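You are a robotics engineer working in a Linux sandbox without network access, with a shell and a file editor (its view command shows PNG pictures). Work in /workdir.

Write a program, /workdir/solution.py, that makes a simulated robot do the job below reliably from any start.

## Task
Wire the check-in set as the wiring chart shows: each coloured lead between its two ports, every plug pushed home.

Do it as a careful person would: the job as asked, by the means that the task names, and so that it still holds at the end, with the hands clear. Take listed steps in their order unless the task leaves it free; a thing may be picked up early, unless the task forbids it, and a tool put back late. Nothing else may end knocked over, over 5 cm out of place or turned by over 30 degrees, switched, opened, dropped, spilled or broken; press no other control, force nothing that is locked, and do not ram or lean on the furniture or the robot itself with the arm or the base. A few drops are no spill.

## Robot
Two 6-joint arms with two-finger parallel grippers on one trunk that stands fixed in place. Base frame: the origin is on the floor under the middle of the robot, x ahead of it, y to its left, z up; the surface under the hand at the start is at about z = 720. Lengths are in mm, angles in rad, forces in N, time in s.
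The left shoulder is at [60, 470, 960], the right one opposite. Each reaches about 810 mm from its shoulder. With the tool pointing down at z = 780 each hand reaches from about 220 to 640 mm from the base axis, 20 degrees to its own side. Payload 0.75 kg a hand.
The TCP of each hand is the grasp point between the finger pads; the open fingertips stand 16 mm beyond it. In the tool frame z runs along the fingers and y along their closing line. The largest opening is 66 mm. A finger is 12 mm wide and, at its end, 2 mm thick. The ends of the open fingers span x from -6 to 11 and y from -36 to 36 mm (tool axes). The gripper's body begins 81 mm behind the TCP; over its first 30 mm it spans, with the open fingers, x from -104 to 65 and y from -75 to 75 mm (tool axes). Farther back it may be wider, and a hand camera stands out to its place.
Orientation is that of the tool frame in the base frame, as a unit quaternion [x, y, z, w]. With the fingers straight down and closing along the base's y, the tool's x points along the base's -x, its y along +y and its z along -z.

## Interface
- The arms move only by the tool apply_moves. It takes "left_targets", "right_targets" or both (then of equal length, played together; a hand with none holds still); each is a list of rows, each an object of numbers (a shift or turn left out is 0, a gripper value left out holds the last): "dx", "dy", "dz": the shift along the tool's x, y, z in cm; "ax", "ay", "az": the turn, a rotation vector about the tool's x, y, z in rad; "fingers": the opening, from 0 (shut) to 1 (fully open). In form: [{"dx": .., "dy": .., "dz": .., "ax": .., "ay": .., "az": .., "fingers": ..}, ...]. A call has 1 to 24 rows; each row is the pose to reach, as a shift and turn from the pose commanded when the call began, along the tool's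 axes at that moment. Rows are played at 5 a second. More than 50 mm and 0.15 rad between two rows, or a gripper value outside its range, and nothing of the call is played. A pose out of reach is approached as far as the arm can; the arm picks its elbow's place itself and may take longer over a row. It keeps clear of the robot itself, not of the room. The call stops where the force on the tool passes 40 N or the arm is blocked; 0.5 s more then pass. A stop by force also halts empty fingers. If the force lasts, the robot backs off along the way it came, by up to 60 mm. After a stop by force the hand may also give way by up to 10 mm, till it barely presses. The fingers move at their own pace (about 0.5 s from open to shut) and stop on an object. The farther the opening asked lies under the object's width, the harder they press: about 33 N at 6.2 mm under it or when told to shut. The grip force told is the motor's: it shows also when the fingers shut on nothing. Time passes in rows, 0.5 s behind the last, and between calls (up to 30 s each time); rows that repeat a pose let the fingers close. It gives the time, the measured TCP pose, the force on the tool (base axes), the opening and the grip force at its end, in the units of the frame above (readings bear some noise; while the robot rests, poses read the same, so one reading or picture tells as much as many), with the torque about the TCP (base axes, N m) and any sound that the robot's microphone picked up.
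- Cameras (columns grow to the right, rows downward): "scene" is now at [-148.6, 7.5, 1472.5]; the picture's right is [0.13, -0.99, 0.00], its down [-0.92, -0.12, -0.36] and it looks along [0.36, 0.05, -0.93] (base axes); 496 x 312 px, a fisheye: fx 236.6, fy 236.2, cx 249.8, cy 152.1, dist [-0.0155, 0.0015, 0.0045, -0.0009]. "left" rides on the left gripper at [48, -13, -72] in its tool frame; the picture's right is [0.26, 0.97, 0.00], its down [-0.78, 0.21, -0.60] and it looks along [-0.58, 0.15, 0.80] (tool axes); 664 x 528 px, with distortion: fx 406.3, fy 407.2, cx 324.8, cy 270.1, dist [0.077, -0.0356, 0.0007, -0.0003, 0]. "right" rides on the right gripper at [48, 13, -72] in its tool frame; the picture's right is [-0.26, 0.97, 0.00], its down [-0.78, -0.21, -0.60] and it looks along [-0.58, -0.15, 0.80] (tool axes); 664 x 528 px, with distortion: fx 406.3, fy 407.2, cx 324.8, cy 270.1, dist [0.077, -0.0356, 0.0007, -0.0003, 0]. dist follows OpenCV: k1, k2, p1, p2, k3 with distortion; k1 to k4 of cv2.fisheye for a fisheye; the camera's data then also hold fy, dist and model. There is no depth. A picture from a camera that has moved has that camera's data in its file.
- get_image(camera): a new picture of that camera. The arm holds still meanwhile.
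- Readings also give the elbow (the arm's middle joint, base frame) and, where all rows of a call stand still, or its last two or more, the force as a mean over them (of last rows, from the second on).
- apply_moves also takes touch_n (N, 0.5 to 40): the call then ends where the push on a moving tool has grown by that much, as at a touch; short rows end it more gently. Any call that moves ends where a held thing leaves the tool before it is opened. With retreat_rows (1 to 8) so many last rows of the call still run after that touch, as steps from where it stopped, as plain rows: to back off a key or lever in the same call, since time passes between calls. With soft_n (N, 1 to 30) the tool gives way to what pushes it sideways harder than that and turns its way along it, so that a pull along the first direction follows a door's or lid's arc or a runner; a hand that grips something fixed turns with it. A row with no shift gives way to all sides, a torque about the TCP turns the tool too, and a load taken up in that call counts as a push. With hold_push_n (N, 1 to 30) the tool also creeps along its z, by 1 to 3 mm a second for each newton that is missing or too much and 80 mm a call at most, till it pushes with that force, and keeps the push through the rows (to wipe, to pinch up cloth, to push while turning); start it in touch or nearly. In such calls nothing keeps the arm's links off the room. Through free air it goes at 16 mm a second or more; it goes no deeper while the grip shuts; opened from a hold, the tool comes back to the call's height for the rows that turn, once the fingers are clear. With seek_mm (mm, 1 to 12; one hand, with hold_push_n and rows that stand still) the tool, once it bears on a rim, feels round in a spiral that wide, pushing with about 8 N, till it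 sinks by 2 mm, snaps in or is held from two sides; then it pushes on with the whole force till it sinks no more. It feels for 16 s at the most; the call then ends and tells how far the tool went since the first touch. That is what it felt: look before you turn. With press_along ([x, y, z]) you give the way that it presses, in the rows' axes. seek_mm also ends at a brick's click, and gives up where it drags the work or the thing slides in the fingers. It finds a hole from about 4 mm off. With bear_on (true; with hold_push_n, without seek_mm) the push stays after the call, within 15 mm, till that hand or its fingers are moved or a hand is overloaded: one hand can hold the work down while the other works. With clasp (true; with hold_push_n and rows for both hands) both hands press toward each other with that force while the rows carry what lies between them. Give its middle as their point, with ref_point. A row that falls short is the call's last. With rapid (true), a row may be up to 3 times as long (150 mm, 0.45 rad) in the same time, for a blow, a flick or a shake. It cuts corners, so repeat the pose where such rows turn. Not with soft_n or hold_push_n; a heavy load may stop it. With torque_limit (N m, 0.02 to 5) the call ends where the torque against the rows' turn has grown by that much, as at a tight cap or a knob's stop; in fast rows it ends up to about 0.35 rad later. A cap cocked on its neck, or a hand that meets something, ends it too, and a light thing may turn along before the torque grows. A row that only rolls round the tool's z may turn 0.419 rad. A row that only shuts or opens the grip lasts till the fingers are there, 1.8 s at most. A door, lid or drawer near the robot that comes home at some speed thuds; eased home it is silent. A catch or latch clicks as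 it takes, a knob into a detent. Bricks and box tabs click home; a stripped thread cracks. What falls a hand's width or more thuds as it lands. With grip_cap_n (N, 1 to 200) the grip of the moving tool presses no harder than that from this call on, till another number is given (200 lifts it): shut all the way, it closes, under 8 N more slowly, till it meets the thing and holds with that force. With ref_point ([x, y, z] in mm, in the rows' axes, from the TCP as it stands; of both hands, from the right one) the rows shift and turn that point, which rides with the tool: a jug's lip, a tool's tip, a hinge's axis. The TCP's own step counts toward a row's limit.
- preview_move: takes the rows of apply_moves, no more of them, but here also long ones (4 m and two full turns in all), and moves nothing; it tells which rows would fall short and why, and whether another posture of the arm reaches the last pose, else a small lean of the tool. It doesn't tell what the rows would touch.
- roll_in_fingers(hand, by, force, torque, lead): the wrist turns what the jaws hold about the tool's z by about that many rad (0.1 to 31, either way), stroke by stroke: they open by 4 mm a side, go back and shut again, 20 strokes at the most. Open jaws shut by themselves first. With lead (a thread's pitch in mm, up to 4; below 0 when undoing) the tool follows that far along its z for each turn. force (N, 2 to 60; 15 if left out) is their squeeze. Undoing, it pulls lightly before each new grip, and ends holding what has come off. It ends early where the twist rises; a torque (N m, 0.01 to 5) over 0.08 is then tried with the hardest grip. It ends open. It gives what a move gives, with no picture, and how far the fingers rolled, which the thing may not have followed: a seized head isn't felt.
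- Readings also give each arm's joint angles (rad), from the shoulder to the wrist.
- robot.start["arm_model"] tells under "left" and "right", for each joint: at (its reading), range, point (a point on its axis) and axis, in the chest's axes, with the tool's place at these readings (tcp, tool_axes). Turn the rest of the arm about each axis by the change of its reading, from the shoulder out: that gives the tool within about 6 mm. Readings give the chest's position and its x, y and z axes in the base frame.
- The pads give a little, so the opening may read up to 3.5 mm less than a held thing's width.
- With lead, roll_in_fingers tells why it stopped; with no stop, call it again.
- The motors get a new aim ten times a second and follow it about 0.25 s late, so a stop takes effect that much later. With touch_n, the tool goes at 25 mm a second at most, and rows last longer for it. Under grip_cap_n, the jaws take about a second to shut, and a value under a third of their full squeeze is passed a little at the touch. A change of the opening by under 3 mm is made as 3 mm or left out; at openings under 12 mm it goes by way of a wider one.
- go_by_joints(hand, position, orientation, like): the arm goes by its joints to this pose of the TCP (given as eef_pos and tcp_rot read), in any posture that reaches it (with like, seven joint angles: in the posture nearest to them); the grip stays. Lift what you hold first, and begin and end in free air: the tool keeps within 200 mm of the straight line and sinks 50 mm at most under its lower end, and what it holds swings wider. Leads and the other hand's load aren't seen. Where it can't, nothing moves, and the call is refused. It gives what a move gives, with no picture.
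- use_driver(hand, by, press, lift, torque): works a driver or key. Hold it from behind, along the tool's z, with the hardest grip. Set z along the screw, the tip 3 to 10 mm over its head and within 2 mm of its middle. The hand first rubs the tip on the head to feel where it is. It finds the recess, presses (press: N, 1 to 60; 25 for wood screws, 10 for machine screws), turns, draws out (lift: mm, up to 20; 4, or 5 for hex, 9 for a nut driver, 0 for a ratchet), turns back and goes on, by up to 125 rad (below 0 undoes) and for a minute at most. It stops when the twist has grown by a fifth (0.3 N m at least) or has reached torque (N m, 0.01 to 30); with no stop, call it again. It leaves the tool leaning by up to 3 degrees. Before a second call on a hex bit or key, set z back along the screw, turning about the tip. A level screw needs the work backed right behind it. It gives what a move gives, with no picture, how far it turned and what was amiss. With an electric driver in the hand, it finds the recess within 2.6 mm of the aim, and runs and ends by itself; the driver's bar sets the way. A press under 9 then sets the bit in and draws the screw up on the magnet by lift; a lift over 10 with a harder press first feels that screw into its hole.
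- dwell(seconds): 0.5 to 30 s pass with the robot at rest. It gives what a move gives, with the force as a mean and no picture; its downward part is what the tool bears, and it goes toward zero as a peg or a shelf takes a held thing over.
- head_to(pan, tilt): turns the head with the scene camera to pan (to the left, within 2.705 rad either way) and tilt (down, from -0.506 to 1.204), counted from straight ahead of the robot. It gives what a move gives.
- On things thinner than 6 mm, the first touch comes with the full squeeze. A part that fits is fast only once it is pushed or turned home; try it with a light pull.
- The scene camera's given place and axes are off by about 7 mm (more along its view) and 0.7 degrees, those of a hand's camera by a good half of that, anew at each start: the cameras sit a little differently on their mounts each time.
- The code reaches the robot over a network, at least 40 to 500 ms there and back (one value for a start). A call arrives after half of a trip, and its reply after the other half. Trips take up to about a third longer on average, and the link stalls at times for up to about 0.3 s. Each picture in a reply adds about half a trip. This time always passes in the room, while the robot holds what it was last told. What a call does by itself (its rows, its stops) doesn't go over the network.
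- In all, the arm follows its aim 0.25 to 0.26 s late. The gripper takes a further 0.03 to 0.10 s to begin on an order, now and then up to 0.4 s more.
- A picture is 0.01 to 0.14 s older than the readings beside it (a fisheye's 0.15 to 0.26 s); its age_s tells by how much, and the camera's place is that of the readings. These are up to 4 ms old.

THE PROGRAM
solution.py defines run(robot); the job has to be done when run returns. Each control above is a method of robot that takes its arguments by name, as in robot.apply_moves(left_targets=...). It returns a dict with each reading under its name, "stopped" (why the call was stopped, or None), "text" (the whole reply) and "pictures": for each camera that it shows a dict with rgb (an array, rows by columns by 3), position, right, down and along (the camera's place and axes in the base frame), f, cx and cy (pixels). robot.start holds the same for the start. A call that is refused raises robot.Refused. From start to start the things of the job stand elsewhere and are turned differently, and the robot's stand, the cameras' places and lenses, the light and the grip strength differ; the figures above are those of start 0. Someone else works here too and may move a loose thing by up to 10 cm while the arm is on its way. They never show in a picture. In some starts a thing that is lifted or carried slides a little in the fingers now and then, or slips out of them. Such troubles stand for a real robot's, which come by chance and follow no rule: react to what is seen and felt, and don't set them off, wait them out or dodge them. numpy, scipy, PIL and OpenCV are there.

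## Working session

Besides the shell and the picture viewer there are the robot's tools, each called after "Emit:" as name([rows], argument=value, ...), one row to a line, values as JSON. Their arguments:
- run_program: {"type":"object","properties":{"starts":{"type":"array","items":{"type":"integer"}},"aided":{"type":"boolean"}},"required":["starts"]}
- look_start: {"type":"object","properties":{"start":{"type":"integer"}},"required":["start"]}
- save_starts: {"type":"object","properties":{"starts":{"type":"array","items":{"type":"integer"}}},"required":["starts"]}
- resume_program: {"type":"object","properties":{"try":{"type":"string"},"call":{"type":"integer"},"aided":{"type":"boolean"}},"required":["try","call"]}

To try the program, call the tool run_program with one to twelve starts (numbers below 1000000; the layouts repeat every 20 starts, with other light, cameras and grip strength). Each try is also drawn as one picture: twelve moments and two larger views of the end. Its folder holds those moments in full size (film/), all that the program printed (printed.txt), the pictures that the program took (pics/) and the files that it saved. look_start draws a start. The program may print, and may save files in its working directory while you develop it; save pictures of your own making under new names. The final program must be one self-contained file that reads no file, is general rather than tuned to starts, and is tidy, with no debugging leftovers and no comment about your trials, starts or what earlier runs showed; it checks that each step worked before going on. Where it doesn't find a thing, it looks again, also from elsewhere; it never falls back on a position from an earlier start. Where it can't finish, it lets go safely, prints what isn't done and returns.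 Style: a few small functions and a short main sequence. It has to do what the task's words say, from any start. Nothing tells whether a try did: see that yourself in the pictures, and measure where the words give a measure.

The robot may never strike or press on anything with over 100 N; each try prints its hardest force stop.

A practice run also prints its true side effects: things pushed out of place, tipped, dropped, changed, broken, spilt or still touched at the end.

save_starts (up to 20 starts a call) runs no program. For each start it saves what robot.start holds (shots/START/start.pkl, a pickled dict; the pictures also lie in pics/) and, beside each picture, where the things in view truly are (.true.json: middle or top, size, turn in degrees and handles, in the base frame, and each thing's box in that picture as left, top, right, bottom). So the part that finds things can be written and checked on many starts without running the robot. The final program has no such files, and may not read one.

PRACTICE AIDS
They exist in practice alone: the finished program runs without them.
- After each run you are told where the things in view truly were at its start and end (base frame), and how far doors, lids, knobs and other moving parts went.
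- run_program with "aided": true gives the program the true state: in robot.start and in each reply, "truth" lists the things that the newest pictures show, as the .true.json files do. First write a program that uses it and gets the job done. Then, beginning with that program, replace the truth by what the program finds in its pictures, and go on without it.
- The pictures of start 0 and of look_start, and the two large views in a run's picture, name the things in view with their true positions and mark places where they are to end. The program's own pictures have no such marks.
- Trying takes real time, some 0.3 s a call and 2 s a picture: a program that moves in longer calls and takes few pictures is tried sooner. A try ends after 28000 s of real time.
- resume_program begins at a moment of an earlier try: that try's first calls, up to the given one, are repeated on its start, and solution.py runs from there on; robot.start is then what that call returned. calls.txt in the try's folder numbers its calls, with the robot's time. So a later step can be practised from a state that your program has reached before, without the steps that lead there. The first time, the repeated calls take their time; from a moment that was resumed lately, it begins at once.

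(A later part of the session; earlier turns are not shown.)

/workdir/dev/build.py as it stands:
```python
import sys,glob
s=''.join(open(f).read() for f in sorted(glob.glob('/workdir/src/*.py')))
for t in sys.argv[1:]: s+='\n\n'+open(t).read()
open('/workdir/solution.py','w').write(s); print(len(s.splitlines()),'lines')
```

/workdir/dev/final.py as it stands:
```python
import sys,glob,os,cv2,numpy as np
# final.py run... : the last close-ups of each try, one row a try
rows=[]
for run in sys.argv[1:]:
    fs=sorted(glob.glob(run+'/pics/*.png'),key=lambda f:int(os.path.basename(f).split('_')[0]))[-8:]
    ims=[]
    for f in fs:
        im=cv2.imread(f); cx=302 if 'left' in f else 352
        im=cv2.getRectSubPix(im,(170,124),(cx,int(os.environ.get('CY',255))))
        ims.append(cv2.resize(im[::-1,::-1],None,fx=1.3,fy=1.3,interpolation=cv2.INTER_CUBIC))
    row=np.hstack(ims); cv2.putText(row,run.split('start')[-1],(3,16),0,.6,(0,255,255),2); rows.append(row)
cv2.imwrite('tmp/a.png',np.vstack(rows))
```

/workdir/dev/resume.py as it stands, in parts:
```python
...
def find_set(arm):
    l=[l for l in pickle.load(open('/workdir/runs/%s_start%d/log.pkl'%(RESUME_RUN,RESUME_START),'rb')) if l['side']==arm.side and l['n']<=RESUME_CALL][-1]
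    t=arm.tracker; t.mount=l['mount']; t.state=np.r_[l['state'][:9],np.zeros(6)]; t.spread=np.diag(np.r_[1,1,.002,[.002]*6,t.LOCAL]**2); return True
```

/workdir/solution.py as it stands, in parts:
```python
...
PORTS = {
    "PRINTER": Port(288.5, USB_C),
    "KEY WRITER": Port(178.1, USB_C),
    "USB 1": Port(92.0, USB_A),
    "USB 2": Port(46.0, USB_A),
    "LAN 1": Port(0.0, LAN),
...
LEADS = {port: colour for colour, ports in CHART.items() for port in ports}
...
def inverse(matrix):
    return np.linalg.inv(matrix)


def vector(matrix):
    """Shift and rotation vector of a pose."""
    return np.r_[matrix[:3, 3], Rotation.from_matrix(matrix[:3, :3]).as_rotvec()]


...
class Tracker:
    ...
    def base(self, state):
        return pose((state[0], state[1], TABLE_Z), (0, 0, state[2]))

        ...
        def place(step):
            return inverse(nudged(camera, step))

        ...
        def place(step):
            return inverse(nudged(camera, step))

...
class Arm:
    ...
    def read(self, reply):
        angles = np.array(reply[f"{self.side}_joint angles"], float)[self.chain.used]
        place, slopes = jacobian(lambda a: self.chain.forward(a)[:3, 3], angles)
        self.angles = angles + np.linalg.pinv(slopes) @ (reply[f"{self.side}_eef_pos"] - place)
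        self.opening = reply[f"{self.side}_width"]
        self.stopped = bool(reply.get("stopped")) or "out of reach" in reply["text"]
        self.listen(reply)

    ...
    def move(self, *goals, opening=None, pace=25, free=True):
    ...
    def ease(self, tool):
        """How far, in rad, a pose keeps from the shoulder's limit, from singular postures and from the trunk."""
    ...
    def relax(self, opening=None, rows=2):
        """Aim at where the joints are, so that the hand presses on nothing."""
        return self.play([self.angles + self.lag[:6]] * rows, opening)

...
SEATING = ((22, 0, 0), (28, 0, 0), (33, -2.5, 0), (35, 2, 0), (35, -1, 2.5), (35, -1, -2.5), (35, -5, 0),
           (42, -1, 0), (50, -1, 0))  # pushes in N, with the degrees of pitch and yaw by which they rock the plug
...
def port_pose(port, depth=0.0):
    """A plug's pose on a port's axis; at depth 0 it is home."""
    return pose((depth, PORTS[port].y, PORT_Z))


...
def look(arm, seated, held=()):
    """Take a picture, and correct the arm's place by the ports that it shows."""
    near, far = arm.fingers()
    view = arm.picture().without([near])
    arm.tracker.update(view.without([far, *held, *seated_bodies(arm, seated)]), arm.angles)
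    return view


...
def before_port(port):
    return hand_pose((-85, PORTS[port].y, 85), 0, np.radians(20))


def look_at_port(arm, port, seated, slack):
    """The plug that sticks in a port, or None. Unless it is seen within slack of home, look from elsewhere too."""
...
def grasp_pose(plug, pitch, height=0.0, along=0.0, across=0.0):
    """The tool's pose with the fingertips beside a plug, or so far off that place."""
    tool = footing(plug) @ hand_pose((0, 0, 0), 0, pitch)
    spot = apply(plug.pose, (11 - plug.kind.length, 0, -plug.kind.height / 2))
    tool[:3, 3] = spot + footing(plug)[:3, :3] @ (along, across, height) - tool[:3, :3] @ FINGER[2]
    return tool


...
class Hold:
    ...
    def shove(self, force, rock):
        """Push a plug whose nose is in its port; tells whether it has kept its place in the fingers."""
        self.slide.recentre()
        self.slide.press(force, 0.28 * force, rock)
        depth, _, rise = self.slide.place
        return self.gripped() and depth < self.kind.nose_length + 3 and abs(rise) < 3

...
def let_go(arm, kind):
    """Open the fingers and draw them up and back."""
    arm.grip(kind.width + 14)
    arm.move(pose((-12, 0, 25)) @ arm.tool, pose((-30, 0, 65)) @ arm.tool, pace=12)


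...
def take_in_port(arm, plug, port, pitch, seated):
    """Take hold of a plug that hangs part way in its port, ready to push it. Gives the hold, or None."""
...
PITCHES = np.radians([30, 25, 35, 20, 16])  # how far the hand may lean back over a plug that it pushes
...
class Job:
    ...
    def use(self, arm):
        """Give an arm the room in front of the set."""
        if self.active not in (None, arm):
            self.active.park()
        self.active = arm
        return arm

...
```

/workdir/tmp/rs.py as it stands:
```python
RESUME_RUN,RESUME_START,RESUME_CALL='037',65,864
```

View /workdir/tmp/a.png

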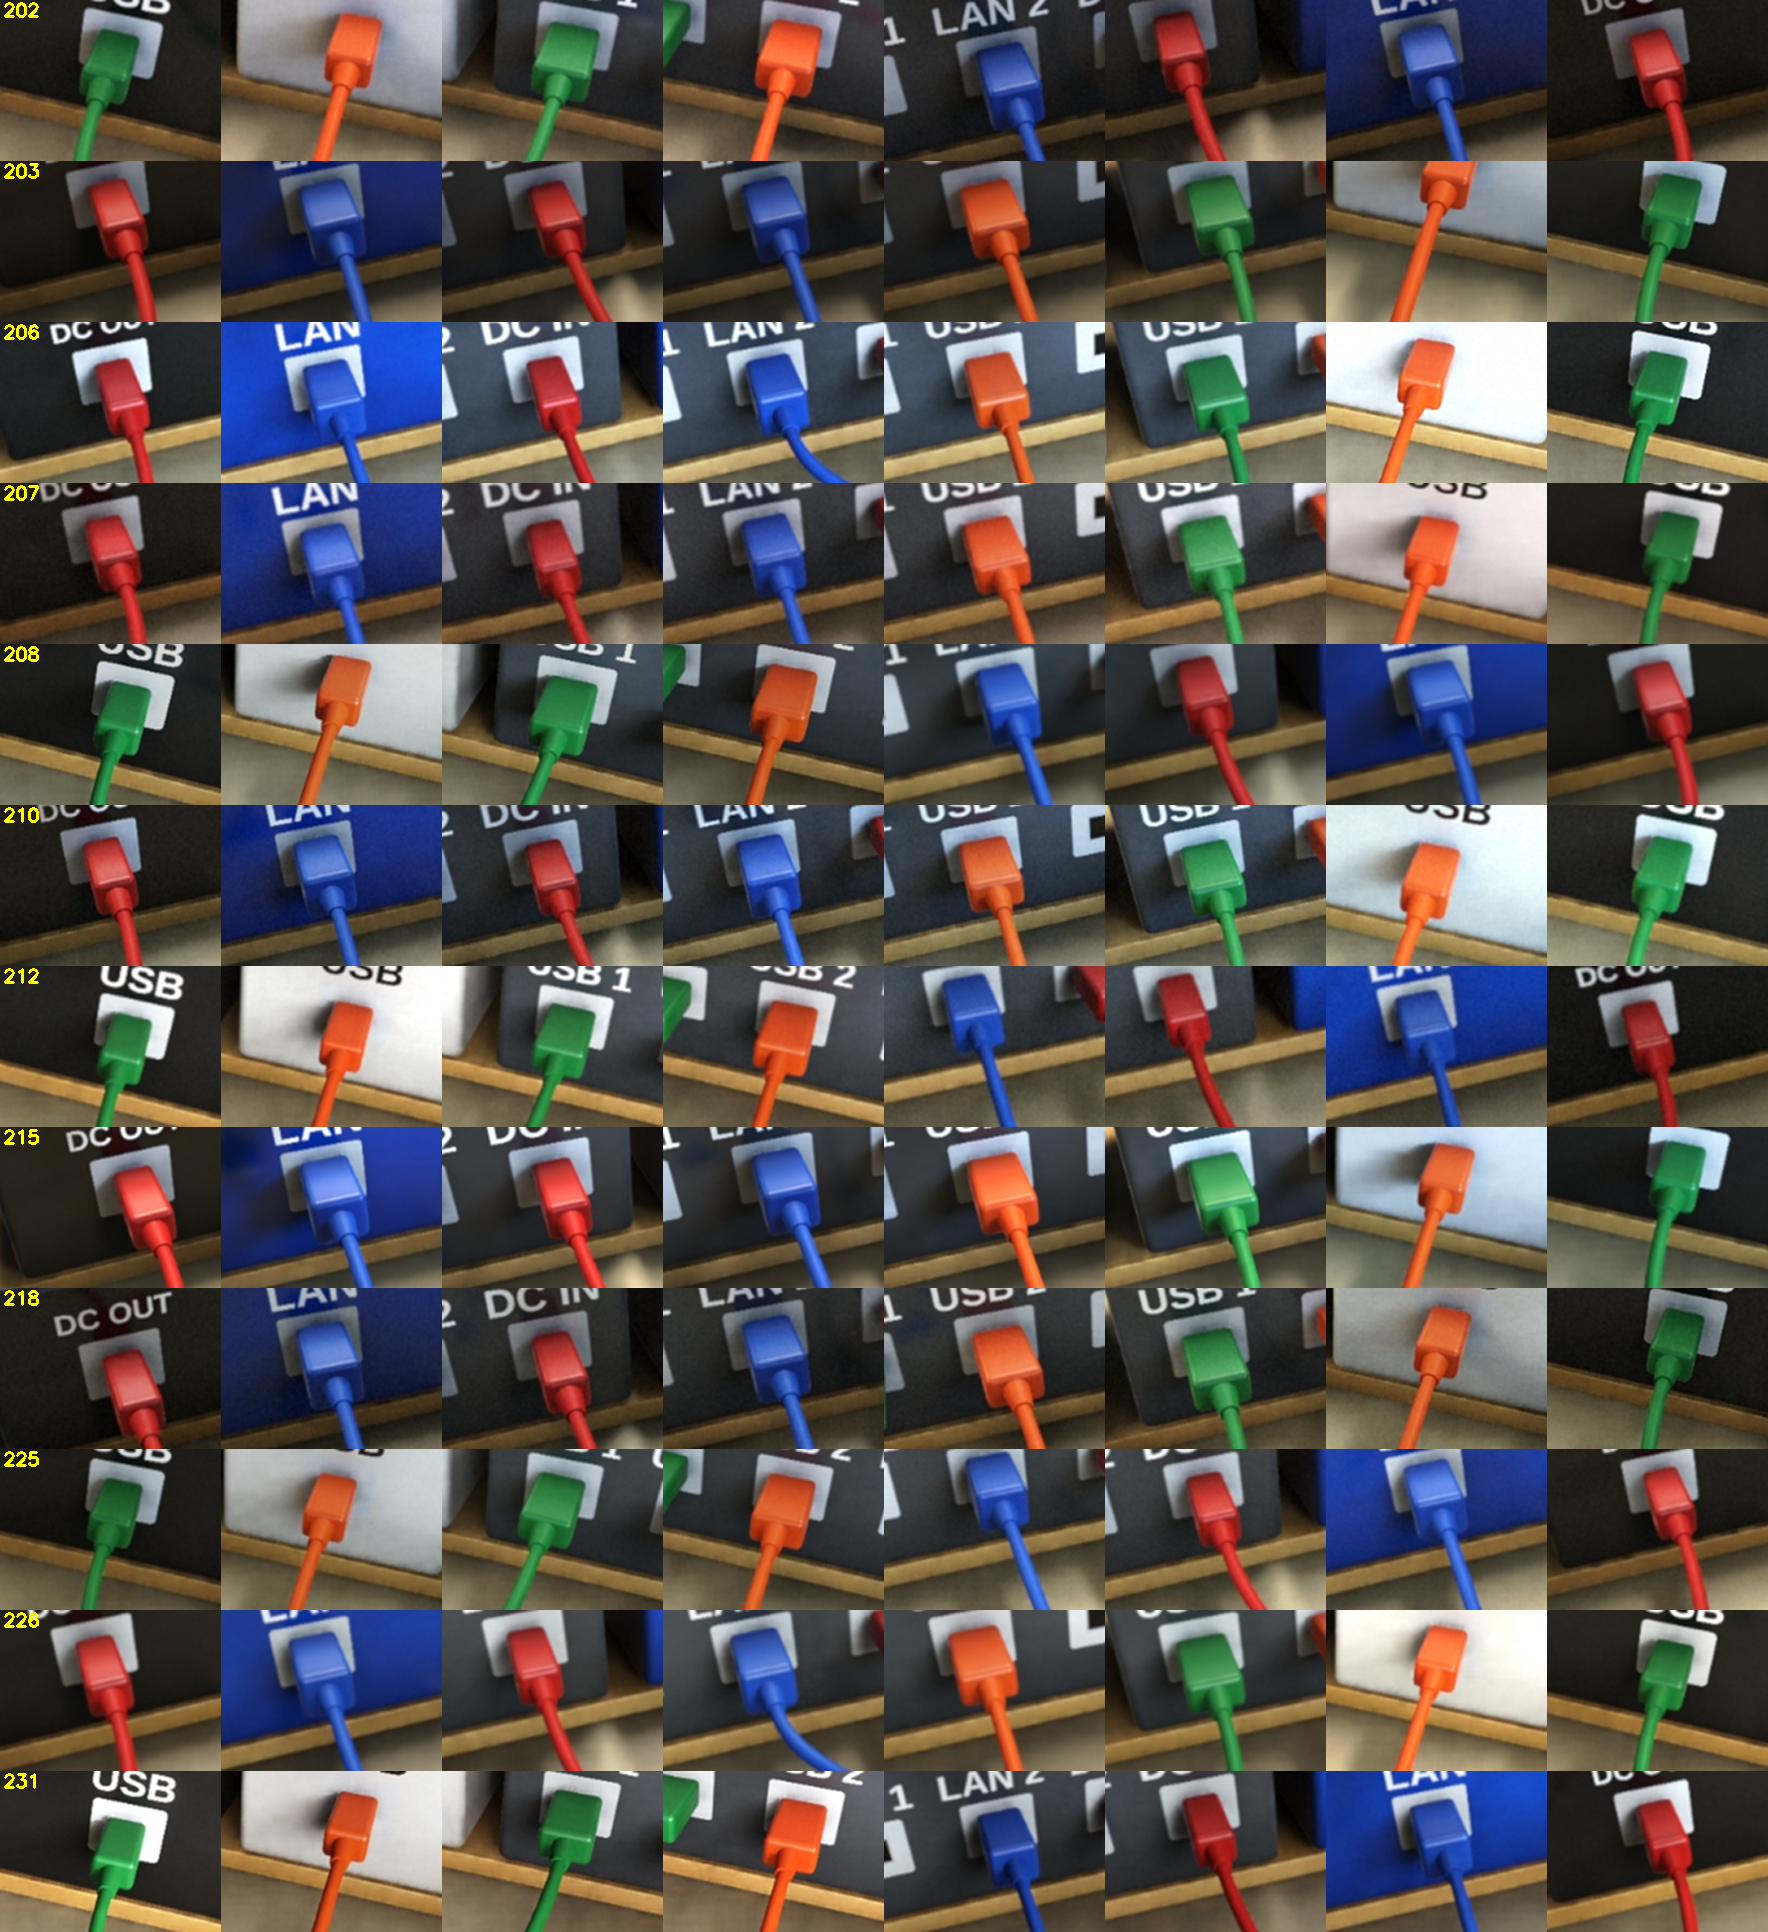

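```bash
cd /workdir && python3 dev/build.py && python3 -c "
import ast; ast.parse(open('solution.py').read())" && grep -n "pickle\|truth\|open(" solution.py; grep -n "print(" solution.py; grep -in "start [0-9]\|trial\|debug\|earlier run" solution.py; md5sum solution.py; tail -16 solution.py
```

```text
1547 lines
1544:        print(f"Stopped, as a move was refused: {refusal}")
1547:    print(f"Not plugged in: {', '.join(job.open_ports())}" if job.open_ports() else "All leads are plugged in.")
dbc672e5a37fed11680c9a00de7198a4  solution.py
        if not self.open_ports():
            self.review_all(LEADS, SNAPPED)


def run(robot):
    job = Job(robot)
    try:
        if all(find_set(job.use(arm)) for arm in job.arms):
            while job.open_ports() and sum(job.tries.values()) < 40:
                job.advance()
                job.recheck()
    except robot.Refused as refusal:
        print(f"Stopped, as a move was refused: {refusal}")
        let_go(job.active, USB_A)
    job.use(None)
    print(f"Not plugged in: {', '.join(job.open_ports())}" if job.open_ports() else "All leads are plugged in.")
```

Emit:
run_program(starts=[300,301,302,303,304,305,306,307,308,309])

```text
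start 300: the program ran to its end; ended at 815 s after 723 calls; force stops 4, the hardest at 40 N; side effects: none; picture: runs/042_start300/film.png
truly, at the start (base frame, mm): green lead middle [372.0, 82.0, 723.0]; green plug middle [468.0, 168.0, 725.0], turned -78.0 degrees; green plug middle [494.0, 39.0, 725.0], turned -79.0 degrees; orange lead middle [368.0, 39.0, 724.0]; orange plug middle [481.0, 92.0, 725.0], turned -94.0 degrees; blue lead middle [345.0, -146.0, 723.0]; blue plug middle [454.0, -73.0, 727.0], turned -85.0 degrees; blue plug middle [462.0, -205.0, 727.0], turned -88.0 degrees; red lead middle [339.0, -161.0, 724.0]; red plug middle [479.0, -156.0, 726.0], turned -113.0 degrees; short rail middle [375.0, 397.0, 728.0], turned 0.0 degrees; wiring chart middle [778.0, -108.0, 853.0], turned -93.0 degrees; short rail middle [375.0, 443.0, 728.0], turned 0.0 degrees
truly, at the end (base frame, mm): green lead middle [413.0, 141.0, 740.0]; green plug middle [516.0, 42.0, 761.0], turned -90.0 degrees; orange lead middle [408.0, 61.0, 740.0]; orange plug middle [516.0, -4.0, 761.0], turned -89.0 degrees; blue lead middle [409.0, -173.0, 739.0]; red lead middle [414.0, -247.0, 743.0]; red plug middle [516.0, -354.0, 761.0], turned -90.0 degrees; short rail middle [375.0, 397.0, 728.0], turned 0.0 degrees; short rail middle [375.0, 443.0, 728.0], turned 0.0 degrees; long rail middle [430.0, 489.0, 728.0], turned 0.0 degrees; long rail middle [430.0, 535.0, 728.0], turned 0.0 degrees; side wall middle [475.0, 588.0, 754.0], turned 0.0 degrees; side wall middle [475.0, 632.0, 754.0], turned 0.0 degrees; wall stand middle [475.0, 610.0, 728.0], turned -90.0 degrees; red goal wall middle [364.0, 755.0, 750.0], turned -90.0 degrees
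All leads are plugged in.

start 301: the program ran to its end; ended at 853 s after 711 calls; force stops 5, the hardest at 40 N; side effects: none; picture: runs/042_start301/film.png
truly, at the start (base frame, mm): green lead middle [255.0, 12.0, 721.0]; green plug middle [336.0, 113.0, 725.0], turned -65.0 degrees; green plug middle [378.0, -5.0, 727.0], turned -67.0 degrees; orange lead middle [342.0, 10.0, 724.0]; orange plug middle [455.0, 70.0, 725.0], turned -92.0 degrees; orange plug middle [449.0, -62.0, 725.0], turned -94.0 degrees; blue lead middle [346.0, -88.0, 723.0]; blue plug middle [461.0, -24.0, 727.0], turned -91.0 degrees; blue plug middle [458.0, -156.0, 727.0], turned -91.0 degrees; red lead middle [275.0, -288.0, 722.0]; red plug middle [392.0, -233.0, 726.0], turned -96.0 degrees; red plug middle [379.0, -364.0, 726.0], turned -96.0 degrees; short rail middle [375.0, 347.0, 728.0], turned 0.0 degrees; short rail middle [375.0, 393.0, 728.0], turned 0.0 degrees
truly, at the end (base frame, mm): green lead middle [412.0, 90.0, 742.0]; green plug middle [516.0, 188.0, 761.0], turned -90.0 degrees; orange lead middle [408.0, 15.0, 740.0]; orange plug middle [516.0, 78.0, 761.0], turned -90.0 degrees; blue lead middle [409.0, -219.0, 740.0]; blue plug middle [519.0, -290.0, 761.0], turned -90.0 degrees; red lead middle [415.0, -298.0, 740.0]; red plug middle [516.0, -404.0, 761.0], turned -90.0 degrees; short rail middle [375.0, 393.0, 728.0], turned 0.0 degrees; short rail middle [375.0, 347.0, 728.0], turned 0.0 degrees; long rail middle [430.0, 439.0, 728.0], turned 0.0 degrees; long rail middle [430.0, 485.0, 728.0], turned 0.0 degrees; side wall middle [475.0, 538.0, 754.0], turned 0.0 degrees; side wall middle [475.0, 582.0, 754.0],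 turned 0.0 degrees; wall stand middle [475.0, 560.0, 728.0], turned -90.0 degrees; corner post middle [304.0, 710.0, 762.0], turned -90.0 degrees
All leads are plugged in.

start 302: the program ran to its end; ended at 954 s after 717 calls; force stops 5, the hardest at 40 N; side effects: none; picture: runs/042_start302/film.png
truly, at the start (base frame, mm): green lead middle [267.0, 183.0, 723.0]; green plug middle [394.0, 205.0, 725.0], turned -111.0 degrees; green plug middle [348.0, 82.0, 725.0], turned -110.0 degrees; orange lead middle [320.0, 77.0, 724.0]; orange plug middle [448.0, 85.0, 725.0], turned -117.0 degrees; orange plug middle [388.0, -32.0, 725.0], turned -117.0 degrees; blue lead middle [249.0, 3.0, 724.0]; blue plug middle [378.0, 27.0, 727.0], turned -110.0 degrees; blue plug middle [333.0, -97.0, 727.0], turned -110.0 degrees; red lead middle [319.0, -323.0, 723.0]; red plug middle [445.0, -292.0, 726.0], turned -107.0 degrees; red plug middle [406.0, -419.0, 726.0], turned -107.0 degrees; short rail middle [325.0, 397.0, 728.0], turned 0.0 degrees; wiring chart middle [733.0, -59.0, 853.0], turned -82.0 degrees; short rail middle [325.0, 443.0, 728.0], turned 0.0 degrees
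truly, at the end (base frame, mm): green lead middle [363.0, 140.0, 740.0]; green plug middle [466.0, 42.0, 761.0], turned -90.0 degrees; orange lead middle [358.0, 65.0, 740.0]; orange plug middle [466.0, -4.0, 761.0], turned -91.0 degrees; blue lead middle [359.0, -169.0, 739.0]; blue plug middle [469.0, -240.0, 761.0], turned -90.0 degrees; red lead middle [364.0, -247.0, 743.0]; red plug middle [466.0, -142.0, 761.0], turned -90.0 degrees; red plug middle [466.0, -354.0, 761.0], turned -90.0 degrees; short rail middle [325.0, 397.0, 728.0], turned 0.0 degrees; short rail middle [325.0, 443.0, 728.0], turned 0.0 degrees; long rail middle [380.0, 489.0, 728.0], turned 0.0 degrees; long rail middle [380.0, 535.0, 728.0], turned 0.0 degrees; side wall middle [425.0, 588.0, 754.0], turned 0.0 degrees; side wall middle [425.0, 632.0, 754.0], turned 0.0 degrees; wall stand middle [425.0, 610.0, 728.0], turned -90.0 degrees
All leads are plugged in.

start 303: the program ran to its end; ended at 1080 s after 718 calls; force stops 6, the hardest at 40 N; side effects: none; picture: runs/042_start303/film.png
truly, at the start (base frame, mm): green lead middle [378.0, 177.0, 723.0]; green plug middle [494.0, 232.0, 725.0], turned -95.0 degrees; green plug middle [482.0, 100.0, 725.0], turned -95.0 degrees; orange lead middle [343.0, -150.0, 723.0]; orange plug middle [415.0, -51.0, 725.0], turned -70.0 degrees; orange plug middle [476.0, -167.0, 725.0], turned -72.0 degrees; blue lead middle [314.0, -181.0, 724.0]; blue plug middle [448.0, -105.0, 727.0], turned -81.0 degrees; blue plug middle [401.0, -275.0, 727.0], turned -100.0 degrees; red lead middle [348.0, -343.0, 723.0]; red plug middle [471.0, -304.0, 726.0], turned -103.0 degrees; red plug middle [441.0, -433.0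, 726.0], turned -103.0 degrees
truly, at the end (base frame, mm): green lead middle [413.0, 91.0, 739.0]; green plug middle [516.0, 188.0, 761.0], turned -90.0 degrees; orange lead middle [408.0, 10.0, 740.0]; orange plug middle [516.0, 78.0, 761.0], turned -90.0 degrees; blue lead middle [409.0, -215.0, 739.0]; blue plug middle [519.0, -290.0, 761.0], turned -90.0 degrees; red lead middle [414.0, -299.0, 742.0]; red plug middle [516.0, -404.0, 761.0], turned -90.0 degrees; short rail middle [375.0, 393.0, 728.0], turned 0.0 degrees; short rail middle [375.0, 347.0, 728.0], turned 0.0 degrees; long rail middle [430.0, 439.0, 728.0], turned 0.0 degrees; long rail middle [430.0, 485.0, 728.0], turned 0.0 degrees; side wall middle [475.0, 538.0, 754.0], turned 0.0 degrees; side wall middle [475.0, 582.0, 754.0], turned 0.0 degrees; wall stand middle [475.0, 560.0, 728.0], turned -90.0 degrees; corner post middle [304.0, 710.0, 762.0], turned -90.0 degrees
All leads are plugged in.

start 304: the program ran to its end; ended at 807 s after 678 calls; force stops 4, the hardest at 40 N; side effects: none; picture: runs/042_start304/film.png
truly, at the start (base frame, mm): green lead middle [254.0, 209.0, 723.0]; green plug middle [366.0, 273.0, 725.0], turned -91.0 degrees; green plug middle [363.0, 141.0, 725.0], turned -91.0 degrees; orange lead middle [260.0, -13.0, 724.0]; orange plug middle [379.0, 35.0, 725.0], turned -99.0 degrees; orange plug middle [359.0, -96.0, 725.0], turned -99.0 degrees; blue lead middle [320.0, -81.0, 723.0]; blue plug middle [451.0, -72.0, 727.0], turned -116.0 degrees; blue plug middle [392.0, -191.0, 727.0], turned -116.0 degrees; red lead middle [327.0, -302.0, 723.0]; red plug middle [444.0, -246.0, 726.0], turned -95.0 degrees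; red plug middle [432.0, -378.0, 726.0], turned -95.0 degrees
truly, at the end (base frame, mm): green lead middle [363.0, 142.0, 742.0]; green plug middle [466.0, 238.0, 761.0], turned -90.0 degrees; orange lead middle [358.0, 59.0, 740.0]; orange plug middle [466.0, 128.0, 761.0], turned -90.0 degrees; blue lead middle [359.0, -171.0, 739.0]; red lead middle [364.0, -247.0, 743.0]; red plug middle [466.0, -142.0, 761.0], turned -90.0 degrees; red plug middle [466.0, -354.0, 761.0], turned -91.0 degrees; short rail middle [325.0, 397.0, 728.0], turned 0.0 degrees; short rail middle [325.0, 443.0, 728.0], turned 0.0 degrees; long rail middle [380.0, 489.0, 728.0], turned 0.0 degrees; long rail middle [380.0, 535.0, 728.0], turned 0.0 degrees; side wall middle [425.0, 588.0, 754.0], turned 0.0 degrees; side wall middle [425.0, 632.0, 754.0], turned 0.0 degrees; wall stand middle [425.0, 610.0, 728.0], turned -90.0 degrees
All leads are plugged in.

start 305: the program ran to its end; ended at 871 s after 653 calls; force stops 2, the hardest at 40 N; side effects: none; picture: runs/042_start305/film.png
truly, at the start (base frame, mm): green lead middle [262.0, 72.0, 724.0]; green plug middle [355.0, 173.0, 725.0], turned -69.0 degrees; green plug middle [378.0, 38.0, 725.0], turned -71.0 degrees; orange lead middle [290.0, -43.0, 724.0]; orange plug middle [401.0, -14.0, 726.0], turned -111.0 degrees; orange plug middle [391.0, -134.0, 725.0], turned -108.0 degrees; blue lead middle [289.0, -138.0, 723.0]; blue plug middle [409.0, -84.0, 727.0], turned -96.0 degrees; blue plug middle [394.0, -215.0, 727.0], turned -96.0 degrees; red lead middle [322.0, -272.0, 723.0]; red plug middle [458.0, -272.0, 726.0], turned -125.0 degrees; red plug middle [382.0, -380.0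, 726.0], turned -125.0 degrees; short rail middle [325.0, 397.0, 728.0], turned 0.0 degrees
truly, at the end (base frame, mm): green lead middle [363.0, 141.0, 742.0]; green plug middle [466.0, 42.0, 761.0], turned -90.0 degrees; orange lead middle [358.0, 63.0, 739.0]; orange plug middle [466.0, 128.0, 761.0], turned -90.0 degrees; orange plug middle [465.0, -5.0, 760.0], turned -89.0 degrees; blue lead middle [359.0, -172.0, 739.0]; blue plug middle [469.0, -240.0, 761.0], turned -90.0 degrees; red lead middle [364.0, -254.0, 742.0]; red plug middle [466.0, -142.0, 761.0], turned -90.0 degrees; red plug middle [466.0, -354.0, 761.0], turned -91.0 degrees; short rail middle [325.0, 397.0, 728.0], turned 0.0 degrees; short rail middle [325.0, 443.0, 728.0], turned 0.0 degrees; long rail middle [380.0, 489.0, 728.0], turned 0.0 degrees; long rail middle [380.0, 535.0, 728.0], turned 0.0 degrees; side wall middle [425.0, 588.0, 754.0], turned 0.0 degrees; side wall middle [425.0, 632.0, 754.0], turned 0.0 degrees
All leads are plugged in.

start 306: the program ran to its end; ended at 860 s after 700 calls; force stops 2, the hardest at 40 N; side effects: none; picture: runs/042_start306/film.png
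truly, at the start (base frame, mm): green lead middle [395.0, 232.0, 723.0]; green plug middle [504.0, 299.0, 725.0], turned -89.0 degrees; green plug middle [506.0, 167.0, 725.0], turned -89.0 degrees; orange lead middle [351.0, 35.0, 723.0]; orange plug middle [479.0, 29.0, 725.0], turned -124.0 degrees; orange plug middle [406.0, -81.0, 725.0], turned -124.0 degrees; blue lead middle [351.0, -153.0, 723.0]; blue plug middle [480.0, -97.0, 727.0], turned -106.0 degrees; blue plug middle [443.0, -224.0, 727.0], turned -106.0 degrees; red lead middle [389.0, -378.0, 723.0]; red plug middle [498.0, -308.0, 726.0], turned -88.0 degrees; red plug middle [503.0, -440.0, 726.0], turned -88.0 degrees
truly, at the end (base frame, mm): green lead middle [413.0, 90.0, 742.0]; green plug middle [516.0, 188.0, 761.0], turned -90.0 degrees; orange lead middle [408.0, 12.0, 739.0]; orange plug middle [516.0, 78.0, 760.0], turned -90.0 degrees; blue lead middle [412.0, -238.0, 740.0]; blue plug middle [519.0, -290.0, 761.0], turned -90.0 degrees; red lead middle [414.0, -299.0, 743.0]; red plug middle [516.0, -404.0, 761.0], turned -90.0 degrees; short rail middle [375.0, 393.0, 728.0], turned 0.0 degrees; short rail middle [375.0, 347.0, 728.0], turned 0.0 degrees; long rail middle [430.0, 439.0, 728.0], turned 0.0 degrees; long rail middle [430.0, 485.0, 728.0], turned 0.0 degrees; side wall middle [475.0, 538.0, 754.0], turned 0.0 degrees; side wall middle [475.0, 582.0, 754.0], turned 0.0 degrees; wall stand middle [475.0, 560.0, 728.0], turned -90.0 degrees; red goal wall middle [363.0, 705.0, 750.0], turned -90.0 degrees
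All leads are plugged in.

start 307: the program ran to its end; ended at 790 s after 680 calls; force stops 5, the hardest at 40 N; side effects: none; picture: runs/042_start307/film.png
truly, at the start (base frame, mm): green lead middle [287.0, 283.0, 723.0]; green plug middle [380.0, 194.0, 725.0], turned -103.0 degrees; orange lead middle [305.0, -48.0, 723.0]; orange plug middle [413.0, 23.0, 725.0], turned -88.0 degrees; orange plug middle [418.0, -109.0, 725.0], turned -88.0 degrees; blue lead middle [336.0, -144.0, 725.0]; blue plug middle [447.0, -75.0, 727.0], turned -88.0 degrees; blue plug middle [451.0, -207.0, 727.0], turned -88.0 degrees; red lead middle [339.0, -241.0, 723.0]; red plug middle [441.0, -163.0, 726.0], turned -83.0 degrees; red plug middle [457.0, -294.0, 726.0], turned -83.0 degrees
truly, at the end (base frame, mm): green lead middle [363.0, 139.0, 742.0]; green plug middle [466.0, 238.0, 761.0], turned -90.0 degrees; orange lead middle [358.0, 63.0, 740.0]; orange plug middle [466.0, 128.0, 761.0], turned -90.0 degrees; blue lead middle [359.0, -166.0, 742.0]; blue plug middle [469.0, -240.0, 761.0], turned -90.0 degrees; red lead middle [365.0, -248.0, 740.0]; red plug middle [466.0, -142.0, 761.0], turned -90.0 degrees; red plug middle [466.0, -354.0, 761.0], turned -90.0 degrees; short rail middle [325.0, 397.0, 728.0], turned 0.0 degrees; short rail middle [325.0, 443.0, 728.0], turned 0.0 degrees; long rail middle [380.0, 489.0, 728.0], turned 0.0 degrees; long rail middle [380.0, 535.0, 728.0], turned 0.0 degrees; side wall middle [425.0, 588.0, 754.0], turned 0.0 degrees; side wall middle [425.0, 632.0, 754.0], turned 0.0 degrees; wall stand middle [425.0, 610.0, 728.0], turned -90.0 degrees
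All leads are plugged in.

start 308: the program ran to its end; ended at 926 s after 721 calls; force stops 5, the hardest at 40 N; side effects: none; picture: runs/042_start308/film.png
truly, at the start (base frame, mm): green lead middle [284.0, 130.0, 723.0]; green plug middle [389.0, 204.0, 725.0], turned -85.0 degrees; green plug middle [400.0, 73.0, 725.0], turned -85.0 degrees; orange lead middle [330.0, -109.0, 723.0]; orange plug middle [412.0, -9.0, 725.0], turned -70.0 degrees; orange plug middle [457.0, -133.0, 725.0], turned -70.0 degrees; blue lead middle [277.0, -22.0, 724.0]; blue plug middle [394.0, 36.0, 727.0], turned -94.0 degrees; blue plug middle [386.0, -95.0, 727.0], turned -93.0 degrees; red lead middle [281.0, -317.0, 723.0]; red plug middle [391.0, -249.0, 726.0], turned -89.0 degrees; red plug middle [393.0, -381.0, 726.0], turned -89.0 degrees; short rail middle [325.0, 397.0, 728.0], turned 0.0 degrees; short rail middle [325.0, 443.0, 728.0], turned 0.0 degrees
truly, at the end (base frame, mm): green lead middle [363.0, 142.0, 740.0]; green plug middle [466.0, 42.0, 761.0], turned -91.0 degrees; orange lead middle [358.0, 61.0, 740.0]; orange plug middle [466.0, -4.0, 761.0], turned -90.0 degrees; blue lead middle [359.0, -166.0, 739.0]; blue plug middle [469.0, -240.0, 761.0], turned -90.0 degrees; red lead middle [364.0, -248.0, 743.0]; red plug middle [465.0, -354.0, 761.0], turned -90.0 degrees; short rail middle [325.0, 397.0, 728.0], turned 0.0 degrees; short rail middle [325.0, 443.0, 728.0], turned 0.0 degrees; long rail middle [380.0, 489.0, 728.0], turned 0.0 degrees; long rail middle [380.0, 535.0, 728.0], turned 0.0 degrees; side wall middle [425.0, 588.0, 754.0], turned 0.0 degrees; side wall middle [425.0, 632.0, 754.0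], turned 0.0 degrees; wall stand middle [425.0, 610.0, 728.0], turned -90.0 degrees
All leads are plugged in.

start 309: the program ran to its end; ended at 772 s after 647 calls; force stops 3, the hardest at 40 N; side effects: none; picture: runs/042_start309/film.png
truly, at the start (base frame, mm): green lead middle [273.0, 243.0, 724.0]; green plug middle [396.0, 284.0, 725.0], turned -102.0 degrees; green plug middle [364.0, 148.0, 726.0], turned -106.0 degrees; orange lead middle [325.0, 135.0, 723.0]; orange plug middle [448.0, 175.0, 725.0], turned -103.0 degrees; orange plug middle [418.0, 47.0, 725.0], turned -103.0 degrees; blue lead middle [307.0, -73.0, 724.0]; blue plug middle [438.0, -76.0, 727.0], turned -122.0 degrees; blue plug middle [369.0, -188.0, 727.0], turned -122.0 degrees; red lead middle [316.0, -186.0, 723.0]; red plug middle [435.0, -136.0, 726.0], turned -98.0 degrees; red plug middle [417.0, -267.0, 726.0], turned -98.0 degrees; short rail middle [325.0, 397.0, 728.0], turned 0.0 degrees; short rail middle [325.0, 443.0, 728.0], turned 0.0 degrees; wiring chart middle [740.0, -36.0, 853.0], turned -89.0 degrees
truly, at the end (base frame, mm): green lead middle [363.0, 139.0, 742.0]; green plug middle [466.0, 238.0, 761.0], turned -90.0 degrees; orange lead middle [358.0, 61.0, 740.0]; orange plug middle [466.0, 128.0, 761.0], turned -90.0 degrees; blue lead middle [359.0, -170.0, 740.0]; blue plug middle [469.0, -240.0, 761.0], turned -90.0 degrees; red lead middle [365.0, -247.0, 740.0]; red plug middle [466.0, -142.0, 761.0], turned -90.0 degrees; red plug middle [466.0, -354.0, 761.0], turned -90.0 degrees; short rail middle [325.0, 397.0, 728.0], turned 0.0 degrees; short rail middle [325.0, 443.0, 728.0], turned 0.0 degrees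; long rail middle [380.0, 489.0, 728.0], turned 0.0 degrees; long rail middle [380.0, 535.0, 728.0], turned 0.0 degrees; side wall middle [425.0, 588.0, 754.0], turned 0.0 degrees; side wall middle [425.0, 632.0, 754.0], turned 0.0 degrees; wall stand middle [425.0, 610.0, 728.0], turned -90.0 degrees
All leads are plugged in.
```

```bash
cd /workdir && md5sum solution.py && ls runs/042_start305 && tail -5 runs/042_start305/calls.txt | cut -c1-300; grep -c "" runs/042_start305/calls.txt; grep -i "snap\|pop\|heard\|thud" runs/042_start305/calls.txt | head; cat dev/t34.py; python3 dev/t34.py runs/037_start* | cut -c1-260; python3 dev/final.py runs/042_start30*
```

```text
dbc672e5a37fed11680c9a00de7198a4  solution.py
calls.txt
film
film.png
pics
printed.txt
solution.py
649 865.8 s apply_moves
650 866.0 s get_image
651 868.0 s apply_moves
652 868.2 s get_image
653 870.5 s apply_moves
653
import pickle,sys,glob,numpy as np,collections
Y={'PRINTER':288.5,'KEY WRITER':178.1,'USB 1':92,'USB 2':46,'LAN 2':-46,'DC IN':-92,'DOOR LOCKS':-190,'POWER':-304}
for d in sys.argv[1:]:
    try: L=pickle.load(open(d+'/log.pkl','rb'))
    except: continue
    R=collections.defaultdict(list)
    for l in L:
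        if not l['truth']: continue
        o=np.array([481 if l['state'][0]<506 else 531,-50 if l['state'][1]>-75 else -100,720])
        for t in l['truth']:
            if t['name'].endswith('plug'):
                c=np.array(t['centre'])-o
                for p in l['seated']:
                    if abs(c[1]-Y[p])<4 and abs(c[2]-41)<4 and c[0]>-25:
                        v=(int(c[0])+(12 if p in('LAN 2','DOOR LOCKS') else 15),int(t['tilt']-90),int(t['yaw']+90))
                        if not R[p] or R[p][-1]!=v: R[p].append(v)
    if R: print(d[5:],' | '.join(p[:3]+p[-1]+' '+'>'.join('%d,%d,%d'%v for v in R[p][-3:][-1:]) for p in Y))
037_start65 PRIR 0,1,0 | KEYR  | USB1  | USB2 0,1,1 | LAN2 0,0,0 | DC N 0,0,0 | DOOS -1,1,-2 | POWR 0,1,0
037_start66 PRIR 0,0,0 | KEYR 0,1,0 | USB1 0,1,-1 | USB2 0,0,0 | LAN2 0,0,0 | DC N 0,1,0 | DOOS 0,0,0 | POWR 0,1,0
037_start67 PRIR 0,0,0 | KEYR 0,1,0 | USB1 0,1,0 | USB2 0,1,0 | LAN2 0,0,0 | DC N 0,0,0 | DOOS 0,0,0 | POWR 0,0,0
037_start68 PRIR 0,1,0 | KEYR 0,1,0 | USB1 0,1,-1 | USB2 0,1,0 | LAN2 0,0,0 | DC N 0,0,0 | DOOS 0,0,0 | POWR 0,0,-1
037_start70 PRIR 0,1,0 | KEYR 0,2,0 | USB1 0,1,0 | USB2 0,1,0 | LAN2 0,0,0 | DC N 0,0,0 | DOOS 0,0,0 | POWR 0,1,0
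037_start72 PRIR 0,0,0 | KEYR 0,1,0 | USB1 0,0,-1 | USB2 0,0,0 | LAN2 0,0,0 | DC N 0,0,1 | DOOS 0,0,0 | POWR 0,0,0
037_start75 PRIR 0,0,0 | KEYR 0,1,0 | USB1 0,0,-1 | USB2 0,1,0 | LAN2 0,0,0 | DC N 0,0,0 | DOOS 0,0,0 | POWR 0,0,0
037_start78 PRIR 0,1,0 | KEYR 0,0,0 | USB1 0,0,-1 | USB2 0,0,0 | LAN2 0,0,0 | DC N 0,0,0 | DOOS 0,0,0 | POWR 0,0,0
037_start82 PRIR 0,0,0 | KEYR 0,1,0 | USB1 0,1,0 | USB2 0,-3,-1 | LAN2 0,0,0 | DC N 0,0,0 | DOOS 0,0,0 | POWR 0,-1,0
037_start83 PRIR 0,0,0 | KEYR 0,0,0 | USB1 0,1,0 | USB2 0,1,1 | LAN2 0,0,0 | DC N 0,0,0 | DOOS 0,0,0 | POWR 0,1,-1
```

View /workdir/tmp/a.png

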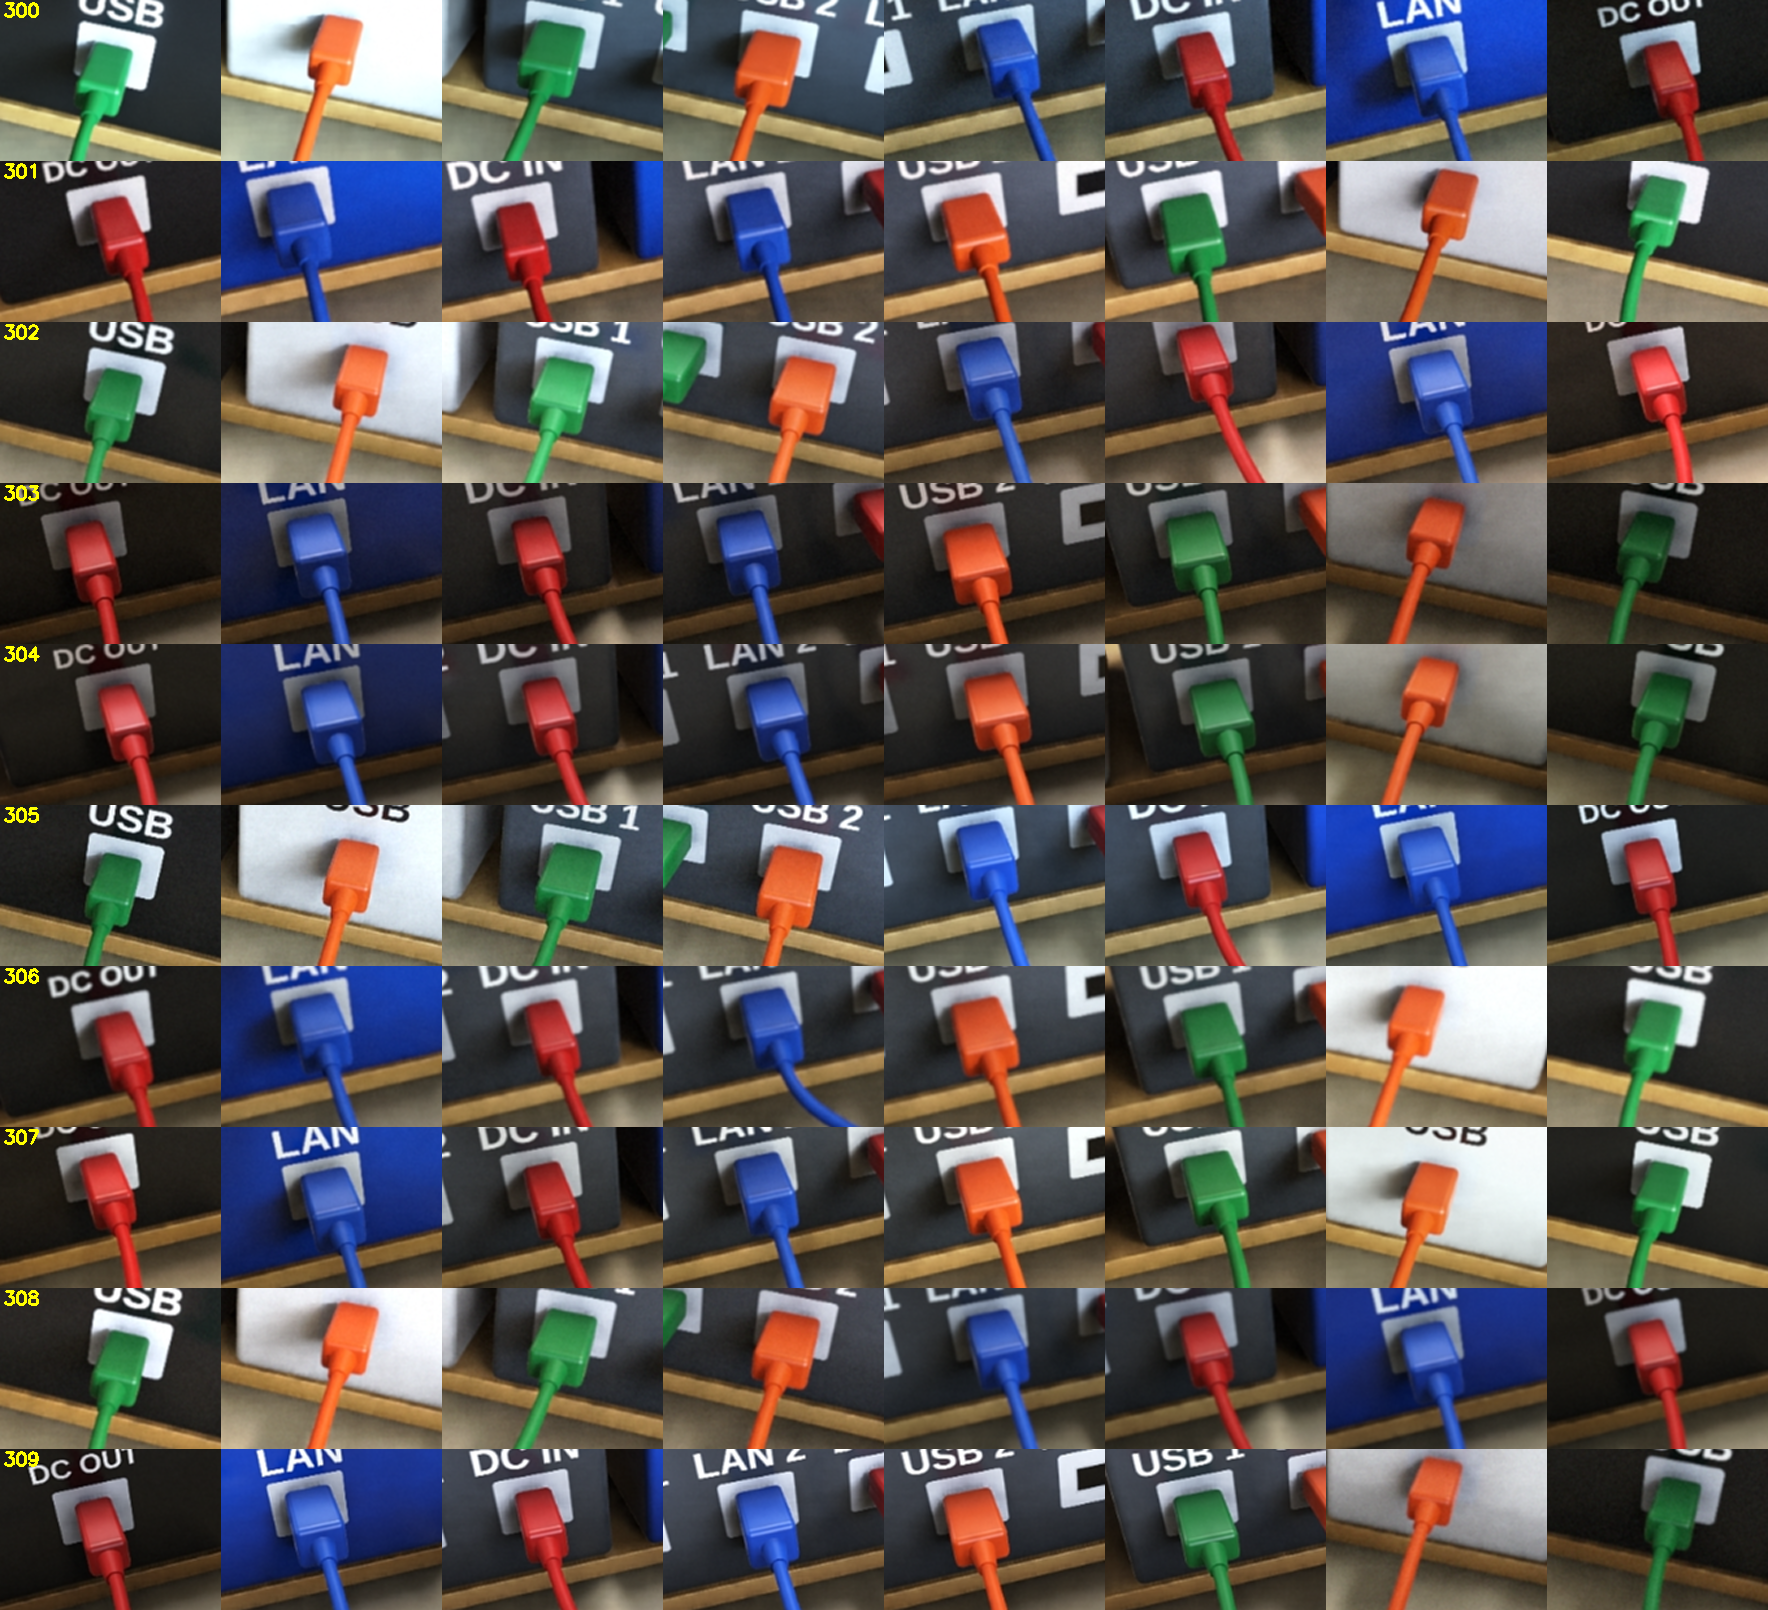

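```bash
cd /workdir && cp solution.py tmp/solution_042_clean.py && cat dev/res.sh dev/resume.py; cat > dev/probe.py <<'E'
PROBE = "@PORT@"
def run(robot):
    job = Job(robot)
    job.seated = set(LEADS) - {PROBE}
    arm = job.use(job.arms[1])
    print('found', find_set(arm))
    def truth(tag):
        T = robot.get_image(camera=arm.side).get('truth') or []
        b = arm.tracker.base(arm.tracker.state)
        print(tag, [(t['centre'], t['tilt'], t['yaw']) for t in T if t['name'].endswith('plug') and abs(t['centre'][1] - b[1, 3] - PORTS[PROBE].y) < 20])
    for p in ('DC IN', 'LAN 2', PROBE):
        arm.move(before_port(p), opening=66); look(arm, set(LEADS))
    plug = look_at_port(arm, PROBE, job.seated, 5)
    print('seen', vector(inverse(port_pose(PROBE)) @ plug.pose).round(3)); truth('before')
    pitch = max(PITCHES, key=lambda lean: min(arm.ease(grasp_pose(plug, lean)), 0.03))
    hold = take_in_port(arm, plug, PROBE, pitch, job.seated)
    print('held', hold is not None, 'snap', arm.snapped, 'pop', arm.popped)
    for force, *rock in SEATING[:6]:
        ok = hold.shove(force, rock); print(force, rock, ok, hold.slide.place.round(1), 'snap', arm.snapped, 'pop', arm.popped)
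    arm.relax(); let_go(arm, hold.kind)
    plug = look_at_port(arm, PROBE, job.seated, 5)
    print('seen', vector(inverse(port_pose(PROBE)) @ plug.pose).round(3)); truth('after')
E
sed 's/@PORT@/USB 2/' dev/probe.py > tmp/probe.py && python3 dev/build.py tmp/probe.py
```

```text
echo "RESUME_RUN,RESUME_START,RESUME_CALL='$1',$2,$3" > /workdir/tmp/rs.py; cd /workdir; python3 dev/build.py dev/log.py tmp/rs.py dev/resume.py
_run2=run
def run(robot):
    import glob
    class R:
        def __getattr__(s,k): return getattr(robot,k)
    r=R(); r.start=pickle.load(open('/workdir/shots/%d/start.pkl'%RESUME_START,'rb')); r.start.setdefault('text','')
    now=robot.dwell(seconds=0.5)
    _init=Arm.__init__
    def init(a,rob,side): _init(a,rob,side); a.read(now); a.aim=a.angles.copy()
    Arm.__init__=init
    _a=Job.advance; first=[1]
    def adv(job):
        if first: first.pop(); ST['pushes']=[]; job.review_all(job.open_ports(),UNSURE); print('seated',len(job.seated)); job.tries[None]+=1
        _a(job)
    Job.advance=adv
    _run2(r)
def find_set(arm):
    l=[l for l in pickle.load(open('/workdir/runs/%s_start%d/log.pkl'%(RESUME_RUN,RESUME_START),'rb')) if l['side']==arm.side and l['n']<=RESUME_CALL][-1]
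    t=arm.tracker; t.mount=l['mount']; t.state=np.r_[l['state'][:9],np.zeros(6)]; t.spread=np.diag(np.r_[1,1,.002,[.002]*6,t.LOCAL]**2); return True
1571 lines
```

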